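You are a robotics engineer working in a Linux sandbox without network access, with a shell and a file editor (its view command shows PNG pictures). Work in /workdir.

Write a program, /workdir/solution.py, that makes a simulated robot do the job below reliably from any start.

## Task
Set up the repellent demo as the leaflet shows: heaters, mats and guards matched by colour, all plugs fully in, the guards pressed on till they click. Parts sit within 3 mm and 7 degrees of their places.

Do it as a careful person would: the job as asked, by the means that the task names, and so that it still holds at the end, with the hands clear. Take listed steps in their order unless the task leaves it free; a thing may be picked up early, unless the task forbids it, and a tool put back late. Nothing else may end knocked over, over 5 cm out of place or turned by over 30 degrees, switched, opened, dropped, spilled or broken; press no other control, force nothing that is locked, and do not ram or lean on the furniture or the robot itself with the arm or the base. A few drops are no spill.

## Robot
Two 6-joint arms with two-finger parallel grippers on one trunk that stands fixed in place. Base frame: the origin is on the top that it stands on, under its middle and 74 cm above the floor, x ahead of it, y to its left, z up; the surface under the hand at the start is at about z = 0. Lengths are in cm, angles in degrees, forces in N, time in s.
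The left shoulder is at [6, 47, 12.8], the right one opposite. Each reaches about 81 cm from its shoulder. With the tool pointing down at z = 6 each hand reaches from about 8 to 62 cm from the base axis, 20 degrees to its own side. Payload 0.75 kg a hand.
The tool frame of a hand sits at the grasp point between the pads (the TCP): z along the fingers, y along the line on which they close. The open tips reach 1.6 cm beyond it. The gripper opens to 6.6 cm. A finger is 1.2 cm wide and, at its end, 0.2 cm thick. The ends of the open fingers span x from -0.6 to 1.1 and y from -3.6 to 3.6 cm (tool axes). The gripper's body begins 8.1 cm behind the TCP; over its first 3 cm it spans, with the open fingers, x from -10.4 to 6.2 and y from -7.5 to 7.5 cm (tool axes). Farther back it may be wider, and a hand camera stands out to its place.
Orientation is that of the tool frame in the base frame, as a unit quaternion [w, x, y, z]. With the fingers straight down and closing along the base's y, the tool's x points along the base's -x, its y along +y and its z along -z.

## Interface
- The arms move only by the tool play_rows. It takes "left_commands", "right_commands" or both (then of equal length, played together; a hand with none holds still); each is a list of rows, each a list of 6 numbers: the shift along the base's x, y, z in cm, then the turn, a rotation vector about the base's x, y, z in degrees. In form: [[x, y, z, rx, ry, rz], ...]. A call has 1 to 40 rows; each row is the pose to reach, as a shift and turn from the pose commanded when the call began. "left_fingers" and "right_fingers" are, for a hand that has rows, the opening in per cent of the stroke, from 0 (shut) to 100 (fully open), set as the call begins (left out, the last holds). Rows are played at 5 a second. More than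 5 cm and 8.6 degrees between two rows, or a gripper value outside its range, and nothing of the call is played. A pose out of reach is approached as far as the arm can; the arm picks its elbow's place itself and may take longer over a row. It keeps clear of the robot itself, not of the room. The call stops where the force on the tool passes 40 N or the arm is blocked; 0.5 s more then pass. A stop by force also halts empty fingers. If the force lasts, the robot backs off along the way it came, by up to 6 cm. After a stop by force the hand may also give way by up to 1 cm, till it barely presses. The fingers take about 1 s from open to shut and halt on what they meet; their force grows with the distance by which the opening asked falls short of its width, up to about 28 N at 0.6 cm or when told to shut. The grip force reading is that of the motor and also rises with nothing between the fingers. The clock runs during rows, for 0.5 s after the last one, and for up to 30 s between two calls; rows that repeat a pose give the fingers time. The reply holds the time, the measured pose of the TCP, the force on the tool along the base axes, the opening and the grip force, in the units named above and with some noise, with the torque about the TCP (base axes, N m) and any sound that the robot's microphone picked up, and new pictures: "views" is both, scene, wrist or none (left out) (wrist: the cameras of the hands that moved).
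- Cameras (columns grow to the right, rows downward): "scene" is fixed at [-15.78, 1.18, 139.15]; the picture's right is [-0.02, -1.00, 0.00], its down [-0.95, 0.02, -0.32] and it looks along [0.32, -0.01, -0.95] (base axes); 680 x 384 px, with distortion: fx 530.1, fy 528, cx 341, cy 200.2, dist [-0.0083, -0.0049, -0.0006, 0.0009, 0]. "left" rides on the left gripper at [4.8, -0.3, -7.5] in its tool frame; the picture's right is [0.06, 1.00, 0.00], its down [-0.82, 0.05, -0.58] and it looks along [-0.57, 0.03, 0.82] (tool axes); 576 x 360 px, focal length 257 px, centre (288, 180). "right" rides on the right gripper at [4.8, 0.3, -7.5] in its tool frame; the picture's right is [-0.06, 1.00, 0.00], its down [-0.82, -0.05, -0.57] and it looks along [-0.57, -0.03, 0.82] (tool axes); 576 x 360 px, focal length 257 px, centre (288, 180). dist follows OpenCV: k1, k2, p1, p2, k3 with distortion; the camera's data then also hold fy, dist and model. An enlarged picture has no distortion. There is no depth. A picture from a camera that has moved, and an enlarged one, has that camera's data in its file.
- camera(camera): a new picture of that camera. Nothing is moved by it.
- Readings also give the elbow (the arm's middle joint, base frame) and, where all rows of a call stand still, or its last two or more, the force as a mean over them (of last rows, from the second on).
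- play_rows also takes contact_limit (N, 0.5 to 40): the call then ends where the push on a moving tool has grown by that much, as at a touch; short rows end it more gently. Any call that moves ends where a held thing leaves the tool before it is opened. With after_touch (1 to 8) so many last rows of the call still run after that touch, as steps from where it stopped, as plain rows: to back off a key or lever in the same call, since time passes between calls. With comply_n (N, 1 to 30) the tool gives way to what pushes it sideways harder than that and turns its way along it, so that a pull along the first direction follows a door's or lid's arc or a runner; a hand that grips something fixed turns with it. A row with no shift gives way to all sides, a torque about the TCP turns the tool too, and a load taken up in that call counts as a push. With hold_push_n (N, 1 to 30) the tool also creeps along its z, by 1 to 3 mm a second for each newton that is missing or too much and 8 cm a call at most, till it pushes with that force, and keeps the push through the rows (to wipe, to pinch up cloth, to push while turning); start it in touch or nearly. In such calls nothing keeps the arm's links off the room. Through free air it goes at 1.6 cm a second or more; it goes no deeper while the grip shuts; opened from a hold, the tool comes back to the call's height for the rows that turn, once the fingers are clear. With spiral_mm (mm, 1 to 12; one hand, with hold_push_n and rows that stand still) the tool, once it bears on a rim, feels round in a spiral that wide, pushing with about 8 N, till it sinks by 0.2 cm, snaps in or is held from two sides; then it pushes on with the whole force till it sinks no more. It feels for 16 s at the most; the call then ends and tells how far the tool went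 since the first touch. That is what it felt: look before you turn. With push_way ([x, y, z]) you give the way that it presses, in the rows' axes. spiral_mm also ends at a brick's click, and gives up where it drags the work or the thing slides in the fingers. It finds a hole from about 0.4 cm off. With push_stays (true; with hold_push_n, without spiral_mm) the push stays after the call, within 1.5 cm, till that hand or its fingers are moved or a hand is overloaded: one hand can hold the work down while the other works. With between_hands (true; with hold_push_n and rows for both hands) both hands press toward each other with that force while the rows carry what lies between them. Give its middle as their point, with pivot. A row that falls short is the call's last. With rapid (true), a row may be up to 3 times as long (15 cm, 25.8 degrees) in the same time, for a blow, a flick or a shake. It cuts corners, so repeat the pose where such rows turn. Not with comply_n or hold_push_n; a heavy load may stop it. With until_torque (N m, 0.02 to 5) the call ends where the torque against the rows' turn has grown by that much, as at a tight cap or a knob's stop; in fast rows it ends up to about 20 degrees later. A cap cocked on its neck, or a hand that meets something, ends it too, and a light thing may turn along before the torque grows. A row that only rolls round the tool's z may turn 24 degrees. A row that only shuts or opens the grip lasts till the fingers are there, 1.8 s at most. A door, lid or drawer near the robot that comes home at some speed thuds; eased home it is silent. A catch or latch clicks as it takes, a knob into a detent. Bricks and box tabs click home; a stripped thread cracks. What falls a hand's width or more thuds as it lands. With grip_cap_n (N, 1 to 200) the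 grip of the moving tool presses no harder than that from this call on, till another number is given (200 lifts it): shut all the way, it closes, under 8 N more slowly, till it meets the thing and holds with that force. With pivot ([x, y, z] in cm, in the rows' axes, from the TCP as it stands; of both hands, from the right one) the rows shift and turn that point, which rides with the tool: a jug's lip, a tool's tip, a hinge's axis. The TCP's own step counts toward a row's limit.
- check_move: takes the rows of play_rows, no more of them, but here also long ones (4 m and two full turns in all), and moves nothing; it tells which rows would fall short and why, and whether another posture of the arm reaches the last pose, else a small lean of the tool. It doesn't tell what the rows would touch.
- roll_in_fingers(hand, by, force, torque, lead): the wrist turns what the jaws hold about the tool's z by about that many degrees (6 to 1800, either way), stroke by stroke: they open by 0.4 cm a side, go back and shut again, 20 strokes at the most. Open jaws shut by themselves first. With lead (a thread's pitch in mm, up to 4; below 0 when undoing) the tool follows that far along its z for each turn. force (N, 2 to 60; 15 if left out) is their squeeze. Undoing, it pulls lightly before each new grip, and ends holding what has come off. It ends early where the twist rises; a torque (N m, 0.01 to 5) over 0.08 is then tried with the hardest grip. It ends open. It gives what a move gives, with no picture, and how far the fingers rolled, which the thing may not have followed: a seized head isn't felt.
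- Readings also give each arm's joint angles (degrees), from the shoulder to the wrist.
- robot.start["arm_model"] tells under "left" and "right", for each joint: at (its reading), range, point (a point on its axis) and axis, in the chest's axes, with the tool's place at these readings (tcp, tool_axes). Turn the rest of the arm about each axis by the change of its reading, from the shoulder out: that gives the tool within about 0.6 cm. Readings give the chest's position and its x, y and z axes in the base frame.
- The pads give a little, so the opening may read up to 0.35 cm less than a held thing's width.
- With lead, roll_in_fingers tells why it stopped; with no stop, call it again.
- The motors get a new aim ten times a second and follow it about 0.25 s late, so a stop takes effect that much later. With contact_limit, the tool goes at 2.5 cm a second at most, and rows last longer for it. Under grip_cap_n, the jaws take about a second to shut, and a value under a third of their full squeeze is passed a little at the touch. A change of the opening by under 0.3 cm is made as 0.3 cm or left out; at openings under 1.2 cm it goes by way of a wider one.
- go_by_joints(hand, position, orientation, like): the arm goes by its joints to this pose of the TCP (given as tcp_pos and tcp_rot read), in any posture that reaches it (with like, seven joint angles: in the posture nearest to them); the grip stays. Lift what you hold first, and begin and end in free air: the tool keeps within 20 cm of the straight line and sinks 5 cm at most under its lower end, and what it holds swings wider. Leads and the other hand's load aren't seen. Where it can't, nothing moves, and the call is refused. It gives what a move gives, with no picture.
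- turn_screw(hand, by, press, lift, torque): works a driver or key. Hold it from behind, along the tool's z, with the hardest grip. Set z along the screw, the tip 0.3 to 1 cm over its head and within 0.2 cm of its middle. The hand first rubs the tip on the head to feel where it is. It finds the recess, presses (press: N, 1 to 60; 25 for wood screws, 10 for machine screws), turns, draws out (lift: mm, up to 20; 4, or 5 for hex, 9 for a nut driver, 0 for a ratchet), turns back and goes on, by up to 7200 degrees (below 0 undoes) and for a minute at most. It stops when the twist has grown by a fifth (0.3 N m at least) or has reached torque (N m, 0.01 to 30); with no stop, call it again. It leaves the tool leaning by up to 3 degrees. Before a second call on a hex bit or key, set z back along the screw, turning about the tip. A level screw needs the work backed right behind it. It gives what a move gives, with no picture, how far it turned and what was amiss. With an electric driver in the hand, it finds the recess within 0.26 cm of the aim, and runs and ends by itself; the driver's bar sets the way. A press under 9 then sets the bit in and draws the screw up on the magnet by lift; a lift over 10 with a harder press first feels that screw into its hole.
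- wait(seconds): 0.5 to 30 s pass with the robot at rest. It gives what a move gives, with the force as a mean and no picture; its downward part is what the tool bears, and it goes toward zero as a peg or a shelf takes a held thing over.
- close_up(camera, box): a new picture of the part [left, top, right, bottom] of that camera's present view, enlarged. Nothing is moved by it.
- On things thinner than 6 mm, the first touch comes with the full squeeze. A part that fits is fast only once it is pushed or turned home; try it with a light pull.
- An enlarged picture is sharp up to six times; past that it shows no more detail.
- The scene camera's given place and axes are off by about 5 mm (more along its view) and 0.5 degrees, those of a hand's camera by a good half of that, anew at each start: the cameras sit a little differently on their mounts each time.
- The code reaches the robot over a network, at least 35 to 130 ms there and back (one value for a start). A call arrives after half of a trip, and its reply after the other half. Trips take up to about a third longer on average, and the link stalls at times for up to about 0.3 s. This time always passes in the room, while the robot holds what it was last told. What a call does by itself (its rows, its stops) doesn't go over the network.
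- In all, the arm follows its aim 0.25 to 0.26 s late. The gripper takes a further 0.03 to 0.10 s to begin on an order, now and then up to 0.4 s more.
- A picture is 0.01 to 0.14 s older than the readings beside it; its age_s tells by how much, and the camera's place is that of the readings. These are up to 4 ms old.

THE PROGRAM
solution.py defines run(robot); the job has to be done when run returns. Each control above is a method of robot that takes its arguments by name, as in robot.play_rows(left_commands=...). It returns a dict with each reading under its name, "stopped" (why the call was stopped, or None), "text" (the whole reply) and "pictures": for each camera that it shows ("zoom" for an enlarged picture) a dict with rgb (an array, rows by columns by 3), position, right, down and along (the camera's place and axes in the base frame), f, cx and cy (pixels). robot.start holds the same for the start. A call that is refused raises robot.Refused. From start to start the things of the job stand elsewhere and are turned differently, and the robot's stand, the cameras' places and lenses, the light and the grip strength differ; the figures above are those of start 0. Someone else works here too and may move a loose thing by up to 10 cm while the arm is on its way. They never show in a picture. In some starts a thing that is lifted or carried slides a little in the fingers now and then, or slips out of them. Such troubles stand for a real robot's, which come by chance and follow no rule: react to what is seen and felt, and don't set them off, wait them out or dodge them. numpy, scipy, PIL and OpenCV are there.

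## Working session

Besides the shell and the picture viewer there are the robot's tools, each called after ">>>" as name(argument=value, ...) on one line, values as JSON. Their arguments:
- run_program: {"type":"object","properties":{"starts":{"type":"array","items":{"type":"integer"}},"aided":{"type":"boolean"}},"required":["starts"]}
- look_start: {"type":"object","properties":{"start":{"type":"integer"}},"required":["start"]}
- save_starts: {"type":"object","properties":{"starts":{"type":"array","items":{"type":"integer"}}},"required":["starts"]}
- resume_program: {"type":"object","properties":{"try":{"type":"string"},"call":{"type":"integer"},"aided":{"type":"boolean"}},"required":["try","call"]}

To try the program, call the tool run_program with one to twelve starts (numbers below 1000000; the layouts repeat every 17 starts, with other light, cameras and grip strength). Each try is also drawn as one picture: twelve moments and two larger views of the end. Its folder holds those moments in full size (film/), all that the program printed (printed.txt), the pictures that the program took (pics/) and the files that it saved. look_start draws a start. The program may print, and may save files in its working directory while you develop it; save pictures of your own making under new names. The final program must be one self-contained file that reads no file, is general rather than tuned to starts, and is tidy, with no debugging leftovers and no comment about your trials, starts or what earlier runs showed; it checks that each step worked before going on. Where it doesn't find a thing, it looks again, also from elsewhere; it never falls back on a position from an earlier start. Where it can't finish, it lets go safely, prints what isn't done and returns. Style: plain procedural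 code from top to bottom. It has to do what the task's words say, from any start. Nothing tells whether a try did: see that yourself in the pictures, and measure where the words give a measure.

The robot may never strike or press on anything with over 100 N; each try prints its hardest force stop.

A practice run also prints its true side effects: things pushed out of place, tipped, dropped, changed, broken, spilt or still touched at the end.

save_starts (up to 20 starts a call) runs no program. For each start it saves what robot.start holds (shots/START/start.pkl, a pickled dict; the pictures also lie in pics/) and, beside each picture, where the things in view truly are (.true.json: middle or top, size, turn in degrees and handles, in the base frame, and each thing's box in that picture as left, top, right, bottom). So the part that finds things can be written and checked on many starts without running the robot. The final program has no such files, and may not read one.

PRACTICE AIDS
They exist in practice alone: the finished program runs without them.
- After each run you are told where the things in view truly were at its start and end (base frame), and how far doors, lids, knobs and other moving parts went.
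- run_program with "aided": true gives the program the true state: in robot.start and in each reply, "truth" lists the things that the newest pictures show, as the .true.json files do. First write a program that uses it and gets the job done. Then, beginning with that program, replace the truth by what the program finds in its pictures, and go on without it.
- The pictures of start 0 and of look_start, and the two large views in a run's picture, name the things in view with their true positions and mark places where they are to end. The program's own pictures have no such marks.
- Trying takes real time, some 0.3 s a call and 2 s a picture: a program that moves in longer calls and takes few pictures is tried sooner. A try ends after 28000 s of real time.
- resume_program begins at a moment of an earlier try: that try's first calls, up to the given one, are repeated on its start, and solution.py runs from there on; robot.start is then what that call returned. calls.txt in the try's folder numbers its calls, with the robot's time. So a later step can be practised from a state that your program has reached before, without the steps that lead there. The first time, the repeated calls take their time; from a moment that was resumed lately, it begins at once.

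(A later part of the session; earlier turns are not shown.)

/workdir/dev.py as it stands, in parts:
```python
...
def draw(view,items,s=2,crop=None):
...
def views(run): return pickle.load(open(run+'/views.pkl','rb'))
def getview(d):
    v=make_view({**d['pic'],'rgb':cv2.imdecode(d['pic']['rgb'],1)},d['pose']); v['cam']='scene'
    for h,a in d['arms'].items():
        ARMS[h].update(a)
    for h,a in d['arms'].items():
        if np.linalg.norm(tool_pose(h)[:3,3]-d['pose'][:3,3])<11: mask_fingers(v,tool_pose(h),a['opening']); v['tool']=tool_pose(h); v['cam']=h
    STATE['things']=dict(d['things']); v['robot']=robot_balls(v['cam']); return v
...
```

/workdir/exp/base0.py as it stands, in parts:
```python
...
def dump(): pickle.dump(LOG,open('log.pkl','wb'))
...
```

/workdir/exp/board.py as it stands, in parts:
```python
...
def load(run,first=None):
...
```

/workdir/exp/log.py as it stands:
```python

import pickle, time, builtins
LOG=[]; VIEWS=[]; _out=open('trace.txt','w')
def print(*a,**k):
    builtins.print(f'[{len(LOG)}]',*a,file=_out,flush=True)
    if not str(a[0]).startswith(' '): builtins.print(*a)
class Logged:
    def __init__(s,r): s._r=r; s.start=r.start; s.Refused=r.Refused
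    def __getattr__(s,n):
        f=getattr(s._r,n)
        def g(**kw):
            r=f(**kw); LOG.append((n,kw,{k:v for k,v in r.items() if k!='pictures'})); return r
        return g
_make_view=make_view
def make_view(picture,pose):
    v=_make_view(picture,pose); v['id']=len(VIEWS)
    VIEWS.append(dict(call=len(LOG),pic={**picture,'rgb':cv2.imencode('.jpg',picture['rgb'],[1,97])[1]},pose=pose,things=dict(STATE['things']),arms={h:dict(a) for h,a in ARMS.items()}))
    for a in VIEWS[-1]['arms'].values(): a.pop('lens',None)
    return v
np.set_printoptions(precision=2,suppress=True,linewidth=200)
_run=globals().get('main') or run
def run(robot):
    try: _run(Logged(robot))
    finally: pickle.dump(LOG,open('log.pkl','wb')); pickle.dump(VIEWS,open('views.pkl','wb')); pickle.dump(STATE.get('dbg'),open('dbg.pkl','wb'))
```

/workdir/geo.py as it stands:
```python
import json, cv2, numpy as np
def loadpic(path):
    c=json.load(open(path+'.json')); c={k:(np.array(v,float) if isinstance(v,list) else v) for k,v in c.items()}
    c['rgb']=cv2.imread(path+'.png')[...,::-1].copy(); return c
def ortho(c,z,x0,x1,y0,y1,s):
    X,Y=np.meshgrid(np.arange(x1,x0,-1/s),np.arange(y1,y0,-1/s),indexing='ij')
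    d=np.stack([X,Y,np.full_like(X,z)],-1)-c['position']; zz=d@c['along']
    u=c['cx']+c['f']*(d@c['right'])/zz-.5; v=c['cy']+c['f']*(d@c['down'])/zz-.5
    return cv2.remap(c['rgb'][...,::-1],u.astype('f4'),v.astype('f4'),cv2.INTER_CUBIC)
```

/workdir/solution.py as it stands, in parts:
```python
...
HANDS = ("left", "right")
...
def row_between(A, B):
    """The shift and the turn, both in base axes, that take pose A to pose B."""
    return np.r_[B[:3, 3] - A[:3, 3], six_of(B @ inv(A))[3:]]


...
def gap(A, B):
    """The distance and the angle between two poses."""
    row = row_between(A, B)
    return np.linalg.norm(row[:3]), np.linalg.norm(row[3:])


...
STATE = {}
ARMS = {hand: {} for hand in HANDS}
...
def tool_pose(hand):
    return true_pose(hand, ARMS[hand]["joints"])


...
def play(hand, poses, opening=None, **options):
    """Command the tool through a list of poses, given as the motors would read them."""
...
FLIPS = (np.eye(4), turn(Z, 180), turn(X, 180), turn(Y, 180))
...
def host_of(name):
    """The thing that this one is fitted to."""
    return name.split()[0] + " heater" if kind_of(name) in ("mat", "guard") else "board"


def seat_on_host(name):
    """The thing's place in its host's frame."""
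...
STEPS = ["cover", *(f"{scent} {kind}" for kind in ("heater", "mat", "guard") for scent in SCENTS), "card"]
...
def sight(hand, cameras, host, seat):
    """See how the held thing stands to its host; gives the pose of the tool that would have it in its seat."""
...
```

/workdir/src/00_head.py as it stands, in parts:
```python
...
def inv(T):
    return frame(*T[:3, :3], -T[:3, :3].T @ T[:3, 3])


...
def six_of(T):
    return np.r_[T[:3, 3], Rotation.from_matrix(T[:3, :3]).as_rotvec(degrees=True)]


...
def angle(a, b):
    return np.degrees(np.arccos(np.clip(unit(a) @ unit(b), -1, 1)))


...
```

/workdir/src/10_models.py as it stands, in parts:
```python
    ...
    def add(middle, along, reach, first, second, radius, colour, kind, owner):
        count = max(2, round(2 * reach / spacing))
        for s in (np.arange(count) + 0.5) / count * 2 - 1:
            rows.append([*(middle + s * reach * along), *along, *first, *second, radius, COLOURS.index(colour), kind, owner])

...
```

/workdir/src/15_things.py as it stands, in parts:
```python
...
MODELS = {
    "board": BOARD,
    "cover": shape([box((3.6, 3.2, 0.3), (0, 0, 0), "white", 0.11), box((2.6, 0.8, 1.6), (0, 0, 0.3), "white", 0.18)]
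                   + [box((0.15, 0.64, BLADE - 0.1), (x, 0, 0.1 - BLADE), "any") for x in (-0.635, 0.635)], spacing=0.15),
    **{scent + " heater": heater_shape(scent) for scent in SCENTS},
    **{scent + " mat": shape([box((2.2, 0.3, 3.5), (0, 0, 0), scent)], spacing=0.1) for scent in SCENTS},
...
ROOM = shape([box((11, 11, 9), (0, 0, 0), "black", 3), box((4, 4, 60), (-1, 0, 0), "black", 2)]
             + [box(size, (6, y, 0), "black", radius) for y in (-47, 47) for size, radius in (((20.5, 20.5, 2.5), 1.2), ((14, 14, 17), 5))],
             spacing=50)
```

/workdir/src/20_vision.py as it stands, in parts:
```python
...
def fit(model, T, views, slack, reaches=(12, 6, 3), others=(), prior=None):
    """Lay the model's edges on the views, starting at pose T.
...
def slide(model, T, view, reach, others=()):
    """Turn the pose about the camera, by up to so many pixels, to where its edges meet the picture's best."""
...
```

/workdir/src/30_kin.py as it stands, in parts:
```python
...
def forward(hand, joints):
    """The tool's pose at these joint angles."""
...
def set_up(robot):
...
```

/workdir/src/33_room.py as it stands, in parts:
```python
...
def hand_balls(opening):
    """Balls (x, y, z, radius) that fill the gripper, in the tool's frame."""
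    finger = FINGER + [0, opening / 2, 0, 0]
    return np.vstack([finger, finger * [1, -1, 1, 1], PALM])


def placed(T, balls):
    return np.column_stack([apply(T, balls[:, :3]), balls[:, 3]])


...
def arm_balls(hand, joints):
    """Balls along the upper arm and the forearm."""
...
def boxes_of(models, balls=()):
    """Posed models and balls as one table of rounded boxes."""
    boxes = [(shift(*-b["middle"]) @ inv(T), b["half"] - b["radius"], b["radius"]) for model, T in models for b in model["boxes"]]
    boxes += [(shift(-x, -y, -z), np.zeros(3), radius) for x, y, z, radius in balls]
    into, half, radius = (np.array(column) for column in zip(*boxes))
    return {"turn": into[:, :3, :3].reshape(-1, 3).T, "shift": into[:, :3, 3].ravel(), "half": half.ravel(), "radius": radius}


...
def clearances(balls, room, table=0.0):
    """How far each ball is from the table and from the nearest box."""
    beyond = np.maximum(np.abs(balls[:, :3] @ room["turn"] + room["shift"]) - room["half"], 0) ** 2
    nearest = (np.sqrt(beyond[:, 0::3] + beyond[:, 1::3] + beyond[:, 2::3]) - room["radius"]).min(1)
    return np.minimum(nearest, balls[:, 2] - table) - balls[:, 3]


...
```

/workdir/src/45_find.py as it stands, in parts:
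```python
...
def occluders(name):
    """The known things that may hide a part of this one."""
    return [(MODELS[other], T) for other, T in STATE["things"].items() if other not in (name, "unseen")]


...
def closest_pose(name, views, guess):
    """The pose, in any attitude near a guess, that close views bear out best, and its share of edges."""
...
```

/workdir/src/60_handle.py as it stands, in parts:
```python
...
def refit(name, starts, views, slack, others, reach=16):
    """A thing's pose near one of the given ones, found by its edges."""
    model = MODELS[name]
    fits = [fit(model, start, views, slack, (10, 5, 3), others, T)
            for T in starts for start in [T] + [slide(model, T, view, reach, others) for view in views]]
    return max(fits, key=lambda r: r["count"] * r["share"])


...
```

```bash
cd /workdir && grep -v "lower" runs/017_start36/trace.txt | awk -F'[][]' '$2>=1111 && $2<=1290' | cut -c1-170;  grep "lower" runs/017_start36/trace.txt | awk -F'[][]' '$2>=1180 && $2<=1225' | cut -c1-170
```

```text
[1111] rose guard right width 3.6 tilt 95 final False 9.1 call 1111
[1115]    confirm 192 0.86 [-0.31  0.11 -0.13  0.16 -0.02 -0.02]
[1118]    confirm 193 0.9 [-0.    0.06  0.02  0.19  0.19  0.14]
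[1121]    at grasp [-0.03  0.01 -0.05 -0.1   0.12 -0.01] [0.  0.8 3.9]
[1122]    closed 3.47 [-0.04  0.12  0.02  0.06  0.1  -0.01] [-1.8  1.6 13.5]
[1125]    lifted 3.47 [ 1.3  0.1 -5.4]
[1155] rose guard right width 3.6 tilt 35 final True 5.1 call 1155
[1159]    confirm 196 0.99 [-0.11  0.14  0.14  0.13  0.14  0.35]
[1162]    confirm 197 0.99 [-0.    0.02 -0.01  0.19  0.13  0.1 ]
[1170]    at grasp [-0.02 -0.01 -0.07 -0.24 -0.3   0.2 ] [-2.9 -4.1  3.5]
[1171]    closed 3.47 [-0.06 -0.09 -0.   -0.3  -0.08  0.13] [-1.9 -3.6  2.7]
[1174]    lifted 3.47 [-0.7 -0.2 -5. ]
[1179]     host 198 1.0 38 [ 0.16 -0.23  0.18  0.03  0.   -0.28]
[1181]     host 199 0.87 116 [ 0.17 -0.23 -0.09  0.04  0.13  0.27]
[1181]     held 0.55 67 slid [-0.09  0.2   0.12 -1.34 -0.2  -0.59] off [-0.45  0.48  3.71 -1.59 -0.05  0.26]
[1205]     host 200 0.79 46 [ 0.15 -0.18  0.15  0.03 -0.03 -0.24]
[1207]     host 201 0.83 90 [ 0.15 -0.31 -0.09  0.05 -0.11  0.26]
[1207]     held 0.72 86 slid [-0.   -0.01 -0.05 -0.04 -0.7   0.25] off [-0.1  -0.18  1.23 -0.3  -0.63  0.22]
[1216]     host 202 0.93 44 [ 0.19 -0.2   0.11  0.04 -0.01 -0.24]
[1218]     host 203 0.86 77 [ 0.14 -0.26 -0.09  0.03  0.04  0.31]
[1218]     held 0.72 87 slid [ 0.02  0.   -0.02  1.43  0.21 -0.15] off [ 0.06  0.15  0.9   1.88 -0.22 -0.03]
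[1218]   blocked [-0.06 -0.14 -0.9  -1.87  0.23  0.03]
[1246]     host 204 0.99 45 [ 0.16 -0.21  0.13  0.02 -0.03 -0.25]
[1248]     host 205 0.84 89 [ 0.14 -0.24 -0.09  0.06 -0.09  0.41]
[1248]     held 0.7 83 slid [0.02 0.04 0.02 0.34 0.01 0.12] off [ 0.04  0.02  1.26  0.36  0.05 -0.04]
[1260]     host 206 0.91 46 [ 0.16 -0.22  0.12  0.02 -0.03 -0.23]
[1262]     host 207 0.8 75 [ 0.14 -0.24 -0.11  0.04  0.04  0.31]
[1262]     held 0.69 81 slid [-0.03 -0.02 -0.03  0.47 -0.23 -0.06] off [ 0.02  0.04  0.97  0.65 -0.75  0.08]
[1262]   blocked [-0.02 -0.04 -0.97 -0.65  0.76 -0.08]
[1186]      lower [-0.02 -0.09 -3.15 -0.17  0.16  0.08] [3.6 5.8 0.5]
[1187]      lower [ 0.02  0.06 -2.9  -0.14  0.15 -0.04] [3.4 5.7 0.9]
[1188]      lower [-0.08 -0.   -2.92 -0.49  0.37 -0.04] [2.1 3.5 1.6]
[1189]      lower [-0.07  0.01 -2.91 -0.49  0.37 -0.04] [2.9 0.9 0.5]
[1190]      lower [-0.06  0.03 -2.88 -0.53  0.37  0.07] [1.4 2.5 2.2]
[1191]      lower [ 0.02  0.01 -2.87 -0.53  0.26  0.07] [ 0.7 -0.5  0.3]
[1192]      lower [ 0.06 -0.02 -2.73 -0.47  0.26  0.2 ] [-0.2 -0.4  3.8]
[1193]      lower [-0.   -0.02 -2.7  -0.29  0.26  0.02] [-0.1  0.8  4.2]
[1194]      lower [ 0.04  0.04 -2.61 -0.18  0.25  0.05] [ 1.3 -0.2  4.3]
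[1195]      lower [ 0.06  0.03 -2.5  -0.18  0.25  0.04] [0.3 0.3 3.6]
[1196]      lower [ 0.07 -0.04 -2.4  -0.15  0.25 -0.07] [-0.3  0.9  3.1]
[1197]      lower [ 0.04  0.08 -2.11  0.17 -0.12  0.01] [-2.6 -1.2 -0.1]
[1198]      lower [ 0.    0.09 -1.91  0.28 -0.38  0.03] [-1.7 -0.2  3. ]
[1199]      lower [-0.09 -0.02 -1.79  0.1  -0.25  0.21] [-0.1  0.7  4.1]
[1200]      lower [-0.13  0.01 -1.65  0.17  0.23 -0.01] [0.8 0.7 3.4]
[1201]      lower [-0.06  0.06 -1.58  0.35  0.08 -0.2 ] [0.8 1.7 2.6]
[1202]      lower [ 0.06  0.02 -1.46  0.12  0.11  0.08] [ 0.7 -0.4  3.3]
[1203]      lower [ 0.1   0.05 -1.33  0.19 -0.03 -0.15] [0.8 0.8 4.5]
[1208]      lower [ 0.02  0.1  -1.07  0.05  0.52 -0.19] [-2.3 -1.2  1.5]
[1209]      lower [-0.    0.05 -0.91  0.05  0.4  -0.2 ] [-1.9 -2.2  1.8]
[1210]      lower [-0.02 -0.03 -0.92 -0.21  0.4  -0.16] [-3.4 -4.3  3.7]
[1211]      lower [-0.06 -0.11 -0.9  -0.46  0.4  -0.12] [-4.9 -3.6  7.5]
[1212]      lower [-0.06 -0.11 -0.9  -0.46  0.4  -0.12] [-4.6 -4.9  6.9]
[1213]      lower [-0.06 -0.11 -0.9  -0.46  0.4  -0.12] [-6.6 -4.7 10. ]
[1214]      lower [-0.07 -0.11 -0.9  -0.46  0.4  -0.12] [-6.  -3.1 11.2]
[1224]      lower [-0.06 -0.11 -3.47 -0.36  0.29  0.06] [ 3.3  3.4 -0.3]
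[1225]      lower [-0.03 -0.08 -3.4  -0.36  0.28  0.06] [ 3.2  2.4 -1.5]
```

```bash
cd /workdir && cat > tmp/t5.py <<'E'
from dev import *
class R: pass
run=sys.argv[1]
r=R(); r.start=pickle.load(open('shots/9/start.pkl','rb')); set_up(r)
V=views(run); D=pickle.load(open(run+'/dbg.pkl','rb'))
ims=[]
for k in map(int,sys.argv[2:]):
    name,host,vs,held,hp=next(d for d in D if k in [i for i,_ in d[2]])
    for i,pose in vs:
        v=getview(V[i]); v['pose']=pose
        im=draw(v,[(MODELS[name],held,[(MODELS[host],hp)]),(MODELS[host],hp,[(MODELS[name],held)])],s=2)
        ims.append(cv2.resize(im,(768,480),interpolation=cv2.INTER_AREA))
while len(ims)%2: ims.append(ims[0]*0)
cv2.imwrite('tmp/a.png',np.vstack([np.hstack(ims[i:i+2]) for i in range(0,len(ims),2)]))
E
./py tmp/t5.py runs/017_start36 198 206; grep -v "lower\|host" runs/017_start36/trace.txt | awk -F'[][]' '$2>=1290 && $2<=1770' | cut -c1-170 | grep "blocked\|seated\|push"
```

```text
[1306]   blocked [ 0.04 -0.09 -0.94 -0.26  0.3  -0.53]
[1352]   blocked [-0.22 -0.03 -0.94 -0.35  0.45 -0.22]
[1402]   blocked [ 0.01 -0.19 -0.78 -0.91  0.38 -0.12]
[1446]   blocked [-0.1   0.29 -0.83 -0.81  0.21 -0.06]
[1487]   blocked [ 0.08 -0.14 -0.74  0.58 -0.12  0.38]
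[1528]   blocked [-0.14  0.33 -0.82 -1.   -0.19 -0.53]
[1567]   blocked [-0.15 -0.17 -0.92 -0.25  0.54  0.2 ]
[1611]   blocked [ 0.08  0.21 -0.9  -0.11  0.61 -0.31]
[1700]   blocked [-0.01 -0.08 -0.83 -0.46  0.08 -0.35]
[1748]      push 17 0.0 [ 3.8  4.1 17.4] None
[1749]      push 21 0.01 [-1.1  0.4 16.9] None
[1750]      push 25 0.01 [ 2.6  2.5 23.6] snap
[1760]   seated rose guard 0.7 [-0.03  0.03  0.03  0.11 -0.24  0.1 ] clicks 7
```

View /workdir/tmp/a.png

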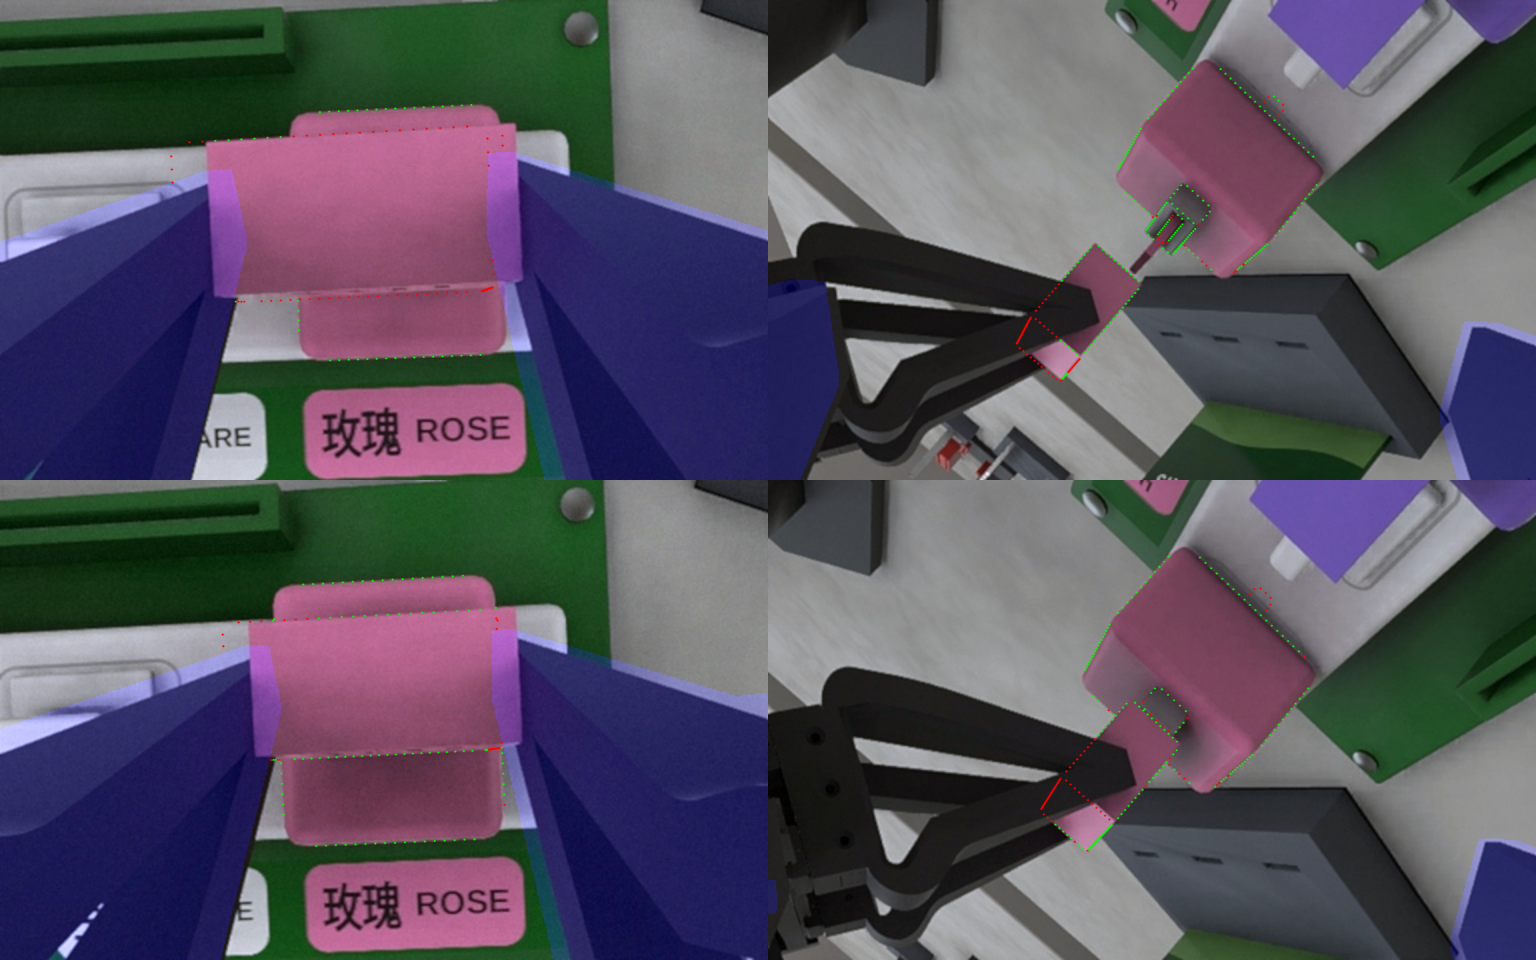

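```bash
cd /workdir && cat exp/replay.py; sed -n 1210,1220p runs/017_start36/calls.txt; grep -n "spiral" exp/*.py | cut -c1-200
```

```text
from dev import *
def replay(run,start=None):
    """yield (i,hand,kw,reply,cmd joints path,joints before,after)"""
    class R: pass
    R.start=pickle.load(open('shots/0/start.pkl','rb')); set_up(R)
    L=pickle.load(open(run+'/log.pkl','rb')); out=[]
    s=start or R.start; aim={h:read_pose(s,h) for h in HANDS}; q={h:inverse(h,aim[h]) for h in HANDS}
    for i,(n,kw,r) in enumerate(L):
        if n=='play_rows':
            h='left' if 'left_commands' in kw else 'right'
            P=[moved(aim[h],np.array(x)) for x in kw[h+'_commands']]; a0=inverse(h,aim[h])
            q1=inverse(h,read_pose(r,h)); out.append(dict(i=i,h=h,kw=kw,r=r,a0=a0,path=[inverse(h,T) for T in P],q0=q[h],q1=q1))
            aim[h]=read_pose(r,h) if r['stopped'] else P[-1]
        for h in HANDS:
            if h+'_tcp_pos' in r: q[h]=inverse(h,read_pose(r,h))
    return out
1210 1718.9 s play_rows
1211 1719.7 s play_rows
1212 1720.5 s play_rows
1213 1721.2 s play_rows
1214 1722.0 s play_rows
1215 1723.0 s wait
1216 1723.1 s close_up
1217 1724.2 s wait
1218 1724.3 s close_up
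1219 1725.4 s play_rows
1220 1726.7 s play_rows
```

```bash
cd /workdir && python3 - <<'E'
p='exp/log.py'; s=open(p).read()
s=s.replace("LOG=[]; VIEWS=[];","LOG=[]; VIEWS=[]; SNAP=[];")
s=s.replace("""            r=f(**kw);""","""            SNAP.append(({h:{k:v for k,v in a.items() if k!='lens'} for h,a in ARMS.items()},{k:copy.copy(v) for k,v in STATE.items() if k not in('robot','dbg','scene')}))
            r=f(**kw);""")
s=s.replace("import pickle, time, builtins","import pickle, time, builtins, copy")
s=s.replace("open('dbg.pkl','wb'))","open('dbg.pkl','wb')); pickle.dump((SNAP,{h:a.get('lens') for h,a in ARMS.items()},{k:v for k,v in STATE.get('scene',{}).items() if k in('focal','centre','pose','blind')}),open('snap.pkl','wb'))")
open(p,'w').write(s)
E
cat > mkresume.py <<'E'
# usage: ./py mkresume.py RUN CALL exp/file.py  -> solution.py that restores the state after that call; file defines resumed(robot)
from dev import *
import base64, zlib, os, subprocess
run,call,exp=sys.argv[1],int(sys.argv[2]),sys.argv[3]
if os.path.exists(run+'/snap.pkl'):
    S,lens,scene=pickle.load(open(run+'/snap.pkl','rb')); arms,st=S[min(call,len(S)-1)]
else:
    class R: pass
    R.start=pickle.load(open('shots/9/start.pkl','rb')); set_up(R)
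    V=views(run); d=[v for v in V if v['call']<=call][-1]; assert d['call']==call,d['call']
    lens={}
    for h in HANDS:
        v=next(w for w in map(getview,V[5:]) if w['cam']==h and w['focal'][0]<300); lens[h]={k:v[k] for k in('focal','centre','blind')}
    v=next(getview(x) for x in V if x['pose'][2,3]>100); scene={k:v[k] for k in('focal','centre','blind')}; scene['pose']=[x for x in V if x['pose'][2,3]>100][-1]['pose']
    arms=d['arms']; st=dict(things=d['things'],leads={},clicks=0,done=[n for n in STEPS if n in d['things'] and host_of(n) in d['things'] and np.linalg.norm((d['things'][host_of(n)]@seat_on_host(n)-d['things'][n])[:3,3])<.01])
for h in HANDS: arms[h]['lens']=lens[h]
st['scene']=scene
blob=base64.b64encode(zlib.compress(pickle.dumps((arms,st)))).decode()
open('tmp/res.py','w').write(open(exp).read()+f'''
def main(robot):
    import base64, zlib, pickle
    arms,st=pickle.loads(zlib.decompress(base64.b64decode("{blob}")))
    for h in HANDS: ARMS[h].update(arms[h])
    STATE.update(st,robot=robot)
    resumed(robot)
''')
subprocess.run(['./build','tmp/res.py']); print(st['done'])
E
cat > exp/r1.py <<'E'
def resumed(robot):
    hand='right'; arm=ARMS[hand]; name=arm['load']; seat=STATE['things']['rose heater']@seat_on_host(name)
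    if gap(seat,tool_pose(hand)@arm['grip'])[1]>90: seat=seat@FLIPS[1]
    def show(tag,r=None):
        print(tag,row_between(seat,tool_pose(hand)@arm['grip']),arm['force'],r and [l for l in r['text'].split('\n') if not l.startswith(('left','right','chest'))])
    show('start')
    r=play(hand,[arm['aim']]*3,hold_push_n=12,spiral_mm=3,push_way=[0,0,-1]); show('spiral',r)
    sight(hand,['right','left'],'rose heater',seat)
    r=play(hand,[arm['aim']]*3,hold_push_n=30,spiral_mm=3,push_way=[0,0,-1]); show('spiral',r)
    sight(hand,['right','left'],'rose heater',seat)
E
./py mkresume.py runs/017_start36 1218 exp/r1.py
```

```text
Traceback (most recent call last):
  File "/workdir/mkresume.py", line 14, in <module>
    v=next(getview(x) for x in V if x['pose'][2,3]>100); scene={k:v[k] for k in('focal','centre','blind')}; scene['pose']=[x for x in V if x['pose'][2,3]>100][-1]['pose']
StopIteration
```

>>> resume_program(try="017_start36", call=1218, aided=true)

```text
start 36: the program crashed; ended at 1724 s after 0 calls; force stops 0; side effects: mh rose guard is still touched; picture: runs/018_start36/film.png
truly, at the start (base frame, cm): lemon repellent mat middle [35.7, -50.2, 3.3], turned -113.0 degrees; iris repellent mat middle [40.0, -40.1, 3.3], turned -113.0 degrees; rose repellent mat middle [37.9, -45.2, 3.3], turned -113.0 degrees; scent card middle [43.7, -47.6, 6.7], turned -113.0 degrees; lemon heater middle [11.8, 2.7, 2.2], turned 71.0 degrees; lemon guard middle [26.4, -38.0, 1.5], turned -87.0 degrees; iris heater middle [53.2, 21.5, 2.2], turned -131.0 degrees; iris guard middle [26.7, -59.0, 0.9], turned -44.0 degrees; rose heater middle [37.8, 27.8, 2.2], turned 142.0 degrees; rose guard middle [9.6, -31.0, 0.9], turned -9.0 degrees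; socket cover middle [26.2, -9.9, 2.6], turned -28.0 degrees; plug holder middle [32.0, 15.0, 1.2], turned -90.0 degrees; leaflet middle [56.1, -10.1, 13.3], turned -87.0 degrees; mat holder middle [40.5, -46.2, 1.3], turned -113.0 degrees
truly, at the end (base frame, cm): scent card middle [43.5, -47.4, 6.7], turned -112.0 degrees; lemon heater middle [32.0, -3.3, 5.5], turned -90.0 degrees; lemon guard middle [32.0, -3.3, 9.1], turned 90.0 degrees; iris heater middle [32.0, -11.1, 5.5], turned -90.0 degrees; iris guard middle [32.0, -11.1, 9.1], turned 90.0 degrees; rose heater middle [32.0, -26.7, 5.5], turned -90.0 degrees; rose guard middle [32.1, -26.9, 9.8], turned 90.0 degrees; socket cover middle [32.0, -18.9, 4.4], turned -90.0 degrees; mat holder middle [40.3, -46.1, 1.3], turned -112.0 degrees; leaflet middle [56.1, -10.1, 13.3], turned -87.0 degrees; plug holder middle [32.0, 15.0, 1.2], turned -90.0 degrees
Traceback (most recent call last):
  File "solution.py", line 1719, in run
    try: _run(Logged(robot))
         ~~~~^^^^^^^^^^^^^^^
  File "solution.py", line 1683, in run
    calibrate()
    ~~~~~~~~~^^
  File "solution.py", line 870, in calibrate
    calibrate_mount(hand, robot.start["pictures"][hand])
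                          ~~~~~~~~~~~~~~~~~~~~~~~^^^^^^
KeyError: 'left'
```

```bash
cd /workdir && sed -i "s/x\['pose'\]\[2,3\]>100/'dist' in x['pic']/g" mkresume.py && ./py mkresume.py runs/017_start36 1218 exp/r1.py
```

```text
1738 solution.py
['cover', 'lemon heater', 'iris heater', 'rose heater', 'lemon mat', 'iris mat', 'rose mat', 'lemon guard', 'iris guard']
```

>>> resume_program(try="017_start36", call=1218, aided=true)

```text
start 36: the program ran to its end; ended at 1744 s after 10 calls; force stops 1, the hardest at 41 N; side effects: mh rose guard is still touched; picture: runs/019_start36/film.png
truly, at the start (base frame, cm): lemon repellent mat middle [35.7, -50.2, 3.3], turned -113.0 degrees; iris repellent mat middle [40.0, -40.1, 3.3], turned -113.0 degrees; rose repellent mat middle [37.9, -45.2, 3.3], turned -113.0 degrees; scent card middle [43.7, -47.6, 6.7], turned -113.0 degrees; lemon heater middle [11.8, 2.7, 2.2], turned 71.0 degrees; lemon guard middle [26.4, -38.0, 1.5], turned -87.0 degrees; iris heater middle [53.2, 21.5, 2.2], turned -131.0 degrees; iris guard middle [26.7, -59.0, 0.9], turned -44.0 degrees; rose heater middle [37.8, 27.8, 2.2], turned 142.0 degrees; rose guard middle [9.6, -31.0, 0.9], turned -9.0 degrees; socket cover middle [26.2, -9.9, 2.6], turned -28.0 degrees; plug holder middle [32.0, 15.0, 1.2], turned -90.0 degrees; leaflet middle [56.1, -10.1, 13.3], turned -87.0 degrees; mat holder middle [40.5, -46.2, 1.3], turned -113.0 degrees
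truly, at the end (base frame, cm): scent card middle [43.5, -47.4, 6.7], turned -112.0 degrees; lemon heater middle [32.0, -3.3, 5.5], turned -90.0 degrees; lemon guard middle [32.0, -3.3, 9.1], turned 90.0 degrees; iris heater middle [32.0, -11.1, 5.5], turned -90.0 degrees; iris guard middle [32.0, -11.1, 9.1], turned 90.0 degrees; rose heater middle [32.0, -26.7, 5.5], turned -90.0 degrees; rose guard middle [32.0, -26.7, 9.1], turned 90.0 degrees; socket cover middle [32.0, -18.9, 4.4], turned -90.0 degrees; mat holder middle [40.3, -46.1, 1.3], turned -112.0 degrees; leaflet middle [56.1, -10.1, 13.3], turned -87.0 degrees; plug holder middle [32.0, 15.0, 1.2], turned -90.0 degrees
start [ 0.22 -0.06  1.04  0.48 -0.44 -0.12] [-5.6 -2.5 10.7] None
spiral [ 0.19  0.13  0.34  0.33 -0.89 -0.26] [0.6 1.3 3.4] ['t: 1728.5', 'the right tool went since the first touch: [-0.07, 0.18, -0.72]', 'heard: snap', 'stopped in row 3 (right hand): it sank and bears again, or is held from two sides; the commanded pose is now the measured one']
spiral [ 0.35  0.04  0.21  1.7  -3.45 -0.11] [-3.3 -1.5  1.9] ['t: 1741.3', 'the right tool went since the first touch: [-0.02, 0.02, -0.13]', 'stops so far: 1, the hardest at 41 N', 'stopped in row 3 (right hand): the force on the tool passed its limit at 41 N (the readings are from after the stop); the commanded pose is now the measured one']
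```

```bash
cd /workdir; cat > tmp/t.py <<'E'
from dev import *
class R: pass
r=R(); r.start=pickle.load(open('shots/9/start.pkl','rb')); set_up(r)
out=[]
for f in sorted(glob.glob('runs/0*/log.pkl')):
    L=pickle.load(open(f,'rb'))
    for i,e in enumerate(L):
        r=e[2]
        for h in HANDS:
            if h+'_joint angles' in r: out.append((r[h+'_joint angles'][3],f,i,h,r[h+'_joint angles'],r[h+'_tcp_pos']))
out.sort(key=lambda x:-x[0]); seen=set()
for o in out:
    k=(o[1],o[3],o[2]//20)
    if k not in seen: seen.add(k); print(o)
    if len(seen)>12: break
print(pickle.load(open('shots/9/start.pkl','rb'))['arm_model']['right']['range'])
L=pickle.load(open('runs/017_start34/log.pkl','rb'))
for i in range(724,735):
    n,kw,r=L[i]; print(i+1,n,r.get('right_tcp_pos'),r.get('right_ft_force'),r.get('right_wrist_torque'),np.array(kw.get('right_commands',[0])[-1]))
E
./py tmp/t.py
```

```text
(152.7, 'runs/017_start36/log.pkl', 1121, 'right', [76.2, -17.1, 0.0, 152.7, 1.2, 49.9, -0.8], [9.48, -31.47, 1.91])
(152.3, 'runs/007_start5/log.pkl', 48, 'left', [28.8, -32.5, 0.0, 152.3, 0.8, 45.5, -4.4], [23.41, 37.18, 7.06])
(152.1, 'runs/008_start5/log.pkl', 48, 'left', [29.1, -32.3, 0.0, 152.1, 0.5, 45.8, -3.7], [23.43, 37.14, 7.1])
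(152.1, 'runs/017_start36/log.pkl', 1119, 'right', [76.3, -18.1, 0.0, 152.1, 1.6, 51.3, -1.1], [9.39, -31.25, 2.45])
(150.7, 'runs/017_start34/log.pkl', 988, 'right', [27.6, -5.3, 0.0, 150.7, 41.2, 71.3, -151.9], [10.97, -30.33, 5.19])
(150.5, 'runs/017_start34/log.pkl', 972, 'right', [27.8, -5.3, 0.0, 150.5, 40.4, 71.2, -151.7], [11.02, -30.5, 5.09])
(150.5, 'runs/017_start34/log.pkl', 1020, 'right', [27.1, -5.0, 0.0, 150.5, 40.8, 71.4, -152.9], [11.17, -30.5, 5.09])
(150.3, 'runs/017_start34/log.pkl', 1004, 'right', [27.4, -4.9, 0.0, 150.3, 41.0, 71.6, -152.6], [11.17, -30.36, 5.21])
(150.2, 'runs/017_start34/log.pkl', 431, 'left', [36.3, -20.4, 0.0, 150.2, 3.5, 50.4, -120.0], [20.04, 35.53, 3.85])
(148.9, 'runs/017_start34/log.pkl', 454, 'left', [32.2, -15.6, 0.0, 148.9, 8.5, 50.8, -127.5], [20.21, 35.33, 2.96])
(147.7, 'runs/016_start26/log.pkl', 163, 'left', [13.0, -38.5, 0.0, 147.7, 40.3, 86.2, -38.9], [13.42, 32.07, 15.36])
(145.7, 'runs/011_start5/log.pkl', 352, 'left', [71.3, -29.1, 0.0, 145.7, -45.8, 57.7, 94.8], [24.44, 30.3, 13.18])
(144.7, 'runs/011_start5/log.pkl', 143, 'left', [67.1, -26.8, 0.0, 144.7, -46.7, 54.5, 92.5], [25.98, 30.1, 12.94])
[[-175.0, 175.0], [-104.0, 70.0], [0.0, 0.0], [2.0, 178.0], [-175.0, 175.0], [-105.0, 126.0], [-175.0, 175.0]]
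725 play_rows [33.87, -31.3, 7.69] [2.0, -1.1, 2.3] [-0.08, 0.12, 0.02] [ 0.13  0.15 -0.75  0.14  0.   -0.57]
726 play_rows [33.86, -31.18, 5.73] [-0.2, 0.1, 9.1] [-0.09, -0.57, -0.01] [-0.06  0.08 -2.03  0.1  -0.07 -0.48]
727 play_rows [34.04, -31.12, 5.68] [-1.2, -1.8, 12.3] [-0.01, -0.66, -0.1] [ 0.02 -0.07 -0.4   0.02  0.18  0.15]
728 play_rows [34.04, -31.11, 5.66] [-4.1, -1.1, 15.8] [0.03, -1.18, -0.21] [-0.1  -0.06 -0.36 -0.15  0.39  0.16]
729 play_rows [34.12, -31.08, 5.62] [-5.9, -1.4, 19.9] [-0.06, -1.71, -0.22] [-0.13 -0.09 -0.35 -0.19  0.48  0.17]
730 play_rows [34.15, -31.07, 5.61] [-3.1, -0.2, 25.7] [-0.17, -1.61, -0.27] [-0.2  -0.11 -0.31 -0.26  0.63  0.1 ]
731 play_rows [34.16, -31.1, 5.59] [-3.2, 0.2, 28.4] [-0.12, -2.0, -0.27] [-0.23 -0.11 -0.3  -0.37  0.62  0.13]
732 play_rows [34.15, -31.12, 5.57] [-3.9, -0.8, 35.8] [-0.12, -2.46, -0.33] [-0.23 -0.09 -0.28 -0.22  0.65 -0.01]
733 play_rows [34.18, -31.13, 5.66] [-2.0, -0.9, 6.3] [-0.02, -0.68, -0.1] [-0.23 -0.07 -0.26 -0.22  0.65 -0.1 ]
734 play_rows [34.67, -30.92, 10.23] [-0.2, -0.1, -4.8] [0.12, -0.13, 0.02] [ 0.65  0.31  5.66  1.38 -2.76 -0.06]
735 play_rows [34.68, -30.9, 10.32] [1.9, 0.6, -5.1] [0.11, -0.13, 0.0] 0
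```

```bash
cd /workdir && cat runs/017_start39/trace.txt | cut -c1-200; cat > tmp/t.py <<'E'
from dev import *
class R: pass
r=R(); r.start=pickle.load(open('shots/9/start.pkl','rb')); set_up(r)
run='runs/017_start39'
V=views(run); L=pickle.load(open(run+'/log.pkl','rb'))
last=None
for i,(n,kw,rr) in enumerate(L):
    for t in rr.get('truth') or []:
        if 'cover' in t['name'] and t['centre']!=last: print(i,t); last=t['centre']
print([(i,v['call'],v['things']['cover'][:3,3].round(0).tolist() if 'cover' in v['things'] else None) for i,v in enumerate(V) if 40<i<90])
E
./py tmp/t.py
```

```text
[90] cover left width 0.8 tilt 10 final True 1.3 call 90
[94]    confirm 46 0.12 [-0.    0.05 -0.   -0.02  0.   -0.01]
[94] Trying again: the cover is not where it was.
[225] Trying again: the cover was not found.
[342] Trying again: the cover was not found.
[466] Trying again: the cover was not found.
[471] Not done: ['cover', 'lemon heater', 'iris heater', 'rose heater', 'lemon mat', 'iris mat', 'rose mat', 'lemon guard', 'iris guard', 'rose guard', 'card']
0 {'name': 'socket cover', 'centre': [47.0, 40.4, 1.8], 'size': [3.6, 3.2, 3.5], 'yaw': -112.0, 'tilt': 0, 'foot_top_z': [0.0, 3.5]}
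91 {'name': 'socket cover', 'centre': [52.1, 32.1, 1.4], 'size': [3.6, 3.2, 3.5], 'yaw': -46.0, 'tilt': 127, 'foot_top_z': [-1.0, 3.7]}
[(41, 81, None), (42, 82, None), (43, 83, None), (44, 87, [47.0, 40.0, 1.0]), (45, 90, [47.0, 40.0, 1.0]), (46, 94, [48.0, 40.0, 2.0]), (47, 102, [48.0, 40.0, 2.0]), (48, 105, [48.0, 40.0, 2.0]), (49, 111, [48.0, 40.0, 2.0]), (50, 114, [48.0, 40.0, 2.0]), (51, 117, [48.0, 40.0, 2.0]), (52, 120, [48.0, 40.0, 2.0]), (53, 123, [48.0, 40.0, 2.0]), (54, 127, [48.0, 40.0, 2.0]), (55, 130, [48.0, 40.0, 2.0]), (56, 133, [48.0, 40.0, 2.0]), (57, 136, [48.0, 40.0, 2.0]), (58, 139, [48.0, 40.0, 2.0]), (59, 141, [48.0, 40.0, 2.0]), (60, 142, [48.0, 40.0, 2.0]), (61, 143, [48.0, 40.0, 2.0]), (62, 144, [48.0, 40.0, 2.0]), (63, 145, [48.0, 40.0, 2.0]), (64, 146, [48.0, 40.0, 2.0]), (65, 150, [51.0, 31.0, 1.0]), (66, 153, [51.0, 31.0, 1.0]), (67, 156, [51.0, 31.0, 1.0]), (68, 159, [51.0, 31.0, 1.0]), (69, 164, [51.0, 31.0, 1.0]), (70, 167, [51.0, 31.0, 1.0]), (71, 170, [51.0, 31.0, 1.0]), (72, 176, [51.0, 31.0, 1.0]), (73, 180, [51.0, 31.0, 1.0]), (74, 183, [51.0, 31.0, 1.0]), (75, 186, [51.0, 31.0, 1.0]), (76, 189, [51.0, 31.0, 1.0]), (77, 193, [51.0, 31.0, 1.0]), (78, 196, [51.0, 31.0, 1.0]), (79, 199, [51.0, 31.0, 1.0]), (80, 202, [51.0, 31.0, 1.0]), (81, 205, [51.0, 31.0, 1.0]), (82, 207, [51.0, 31.0, 1.0]), (83, 208, [51.0, 31.0, 1.0]), (84, 209, [51.0, 31.0, 1.0]), (85, 210, [51.0, 31.0, 1.0]), (86, 211, [51.0, 31.0, 1.0]), (87, 212, [51.0, 31.0, 1.0]), (88, 216, [51.0, 31.0, 2.0]), (89, 219, [51.0, 31.0, 2.0])]
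```

```bash
cd /workdir && cat > tmp/t6.py <<'E'
# closest_pose on given views: t6.py RUN NAME ids...
from dev import *
class R: pass
r=R(); r.start=pickle.load(open('shots/9/start.pkl','rb')); set_up(r)
run,name=sys.argv[1:3]; V=views(run); ids=list(map(int,sys.argv[3:]))
vs=[getview(V[i]) for i in ids]; g=STATE['things'][name]; print('guess',six_of(g))
t=time.time(); p,s=closest_pose(name,vs,g); print(s,six_of(p),'tilt',angle(p[:3,2],Z),time.time()-t)
oth=occluders(name); ims=[]
for v in vs:
    f=fit(MODELS[name],slide(MODELS[name],p,v,14,oth),[v],(.4,.4,.4,2,2,2),(8,5,3),oth); print(round(f['share'],2),round(f['count']))
    ims.append(cv2.resize(draw(v,[(MODELS[name],f['pose'],oth)],s=3,crop=1.5),(380,380),interpolation=cv2.INTER_AREA))
cv2.imwrite('tmp/a.png',np.hstack(ims))
E
./py tmp/t6.py runs/017_start39 cover 65 66 67 68
```

```text
guess [  51.37   30.83    1.17 -102.7   -43.58  -98.03]
0.3791412340478133 [ 51.52  30.93   1.15  33.42 -76.42  30.7 ] tilt 82.15176931616806 5.623448610305786
0.34 48
0.32 62
0.32 45
0.56 88
```

View /workdir/tmp/a.png

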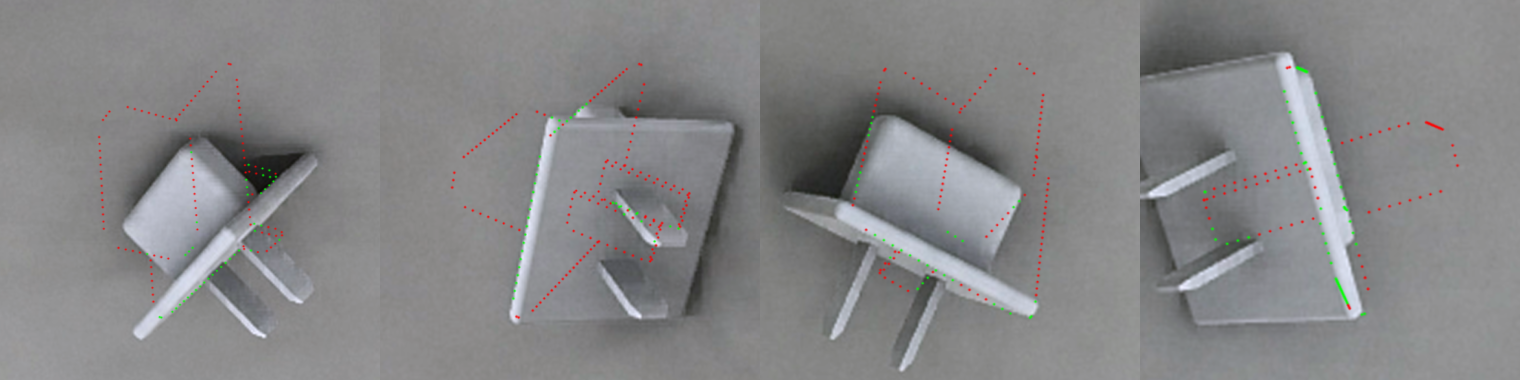

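```bash
cd /workdir && cat > tmp/t.py <<'E'
from dev import *
class R: pass
r=R(); r.start=pickle.load(open('shots/9/start.pkl','rb')); set_up(r)
for run in ('runs/017_start34','runs/017_start36'):
  V=views(run); D=pickle.load(open(run+'/dbg.pkl','rb')); seen={}
  for name,host,vs,held,hp in D:
    if host=='board' or seen.get(name,0)>0: continue
    seen[name]=1
    for i,pose in vs:
        v=getview(V[i]); v['pose']=pose; th=STATE['things']
        oth=[o for o in occluders('board')]+[(MODELS[name],held)]
        b=refit('board',[th['board']],[v],(.4,.4,.4,1,1,1),oth,20)
        if b['count']<60: continue
        nom=b['pose']@inv(th['board'])@hp
        h=refit(host,[nom],[v],(.1,.1,.01,.1,.1,1),occluders(host)+[(MODELS[name],held)],6)
        print(name,i,round(b['share'],2),round(b['count']),round(h['share'],2),six_of(inv(nom)@h['pose']))
for hand,q in (('left',[-36.3,-9.14,138.96,-3.5,50.43,119.92]),('right',[27.77,6.06,139.23,40.39,71.23,-151.7]),('right',[76.2,-5.8,141.4,1.2,49.9,-.8]),('left',[-32.2,-4.3,137.6,-8.5,50.8,127.5])):
    q=np.array(q); ARMS[hand]['bias']=np.zeros(9); tool=placed(forward(hand,q),hand_balls(6.)); links=arm_balls(hand,q)
    own=np.linalg.norm(tool[:,None,:3]-links[:5,:3],axis=2)-tool[:,3:]-links[:5,3]; k=np.unravel_index(own.argmin(),own.shape)
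    c=clearances(tool,boxes_of([(ROOM,np.eye(4))]),-99)
    print(hand,own.min(),k,hand_balls(6.)[k[0]],tool[k[0]],'room',c.min(),tool[c.argmin()])
E
./py tmp/t.py
```

```text
lemon mat 107 0.91 66 0.89 [ 0.05  0.03 -0.   -0.    0.    0.26]
lemon mat 108 0.92 96 0.81 [ 0.04  0.01 -0.   -0.01  0.   -0.04]
iris mat 119 0.9 166 0.69 [ 0.02 -0.02  0.   -0.   -0.   -0.12]
iris mat 120 0.93 194 0.88 [ 0.    0.02 -0.   -0.01 -0.    0.  ]
rose mat 134 0.88 111 0.71 [-0.01  0.01  0.   -0.    0.   -0.11]
rose mat 135 0.93 116 0.92 [ 0.04  0.04  0.   -0.01 -0.    0.09]
lemon guard 150 0.93 141 0.94 [-0.01 -0.01  0.    0.   -0.    0.3 ]
lemon mat 134 0.86 95 0.72 [-0.   -0.01  0.   -0.01 -0.   -0.  ]
iris mat 146 0.88 99 0.9 [-0.01 -0.03 -0.    0.   -0.    0.38]
iris mat 147 0.74 99 0.7 [-0.01  0.02 -0.   -0.01 -0.    0.3 ]
rose mat 158 0.91 142 0.78 [ 0.01 -0.01  0.   -0.   -0.   -0.31]
rose mat 159 0.86 117 0.84 [-0.03 -0.02  0.    0.    0.   -0.  ]
lemon guard 170 0.91 80 0.73 [ 0.03 -0.05 -0.    0.    0.   -0.12]
lemon guard 171 0.88 246 0.8 [ 0.08  0.    0.   -0.    0.    0.01]
iris guard 182 0.91 205 0.83 [-0.   -0.02  0.    0.   -0.    0.13]
rose guard 198 0.91 173 0.93 [-0.01  0.03  0.   -0.01 -0.   -0.04]
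rose guard 199 0.86 112 0.86 [-0.09  0.01  0.    0.01 -0.    0.17]
left 4.999012711874604 (np.int64(50), np.int64(0)) [-1.4 -6.4 -9.4  1.4] [16.26 40.98 13.15  1.4 ] room 2.2850251522617224 [18.44 38.28  2.74  0.2 ]
right 3.897090868044918 (np.int64(58), np.int64(0)) [-1.4  6.4 -9.4  1.4] [ 13.33 -39.1   12.3    1.4 ] room 1.558876387767031 [ 13.33 -39.1   12.3    1.4 ]
right 5.11691535599992 (np.int64(76), np.int64(0)) [ 4.9 -1.2 -8.6  1.5] [  9.84 -35.67  10.92   1.5 ] room 3.0098808655565126 [  9.84 -35.67  10.92   1.5 ]
left 5.821974147515629 (np.int64(50), np.int64(0)) [-1.4 -6.4 -9.4  1.4] [17.25 41.07 12.39  1.4 ] room 2.063368731403284 [18.42 38.15  2.36  0.27]
```

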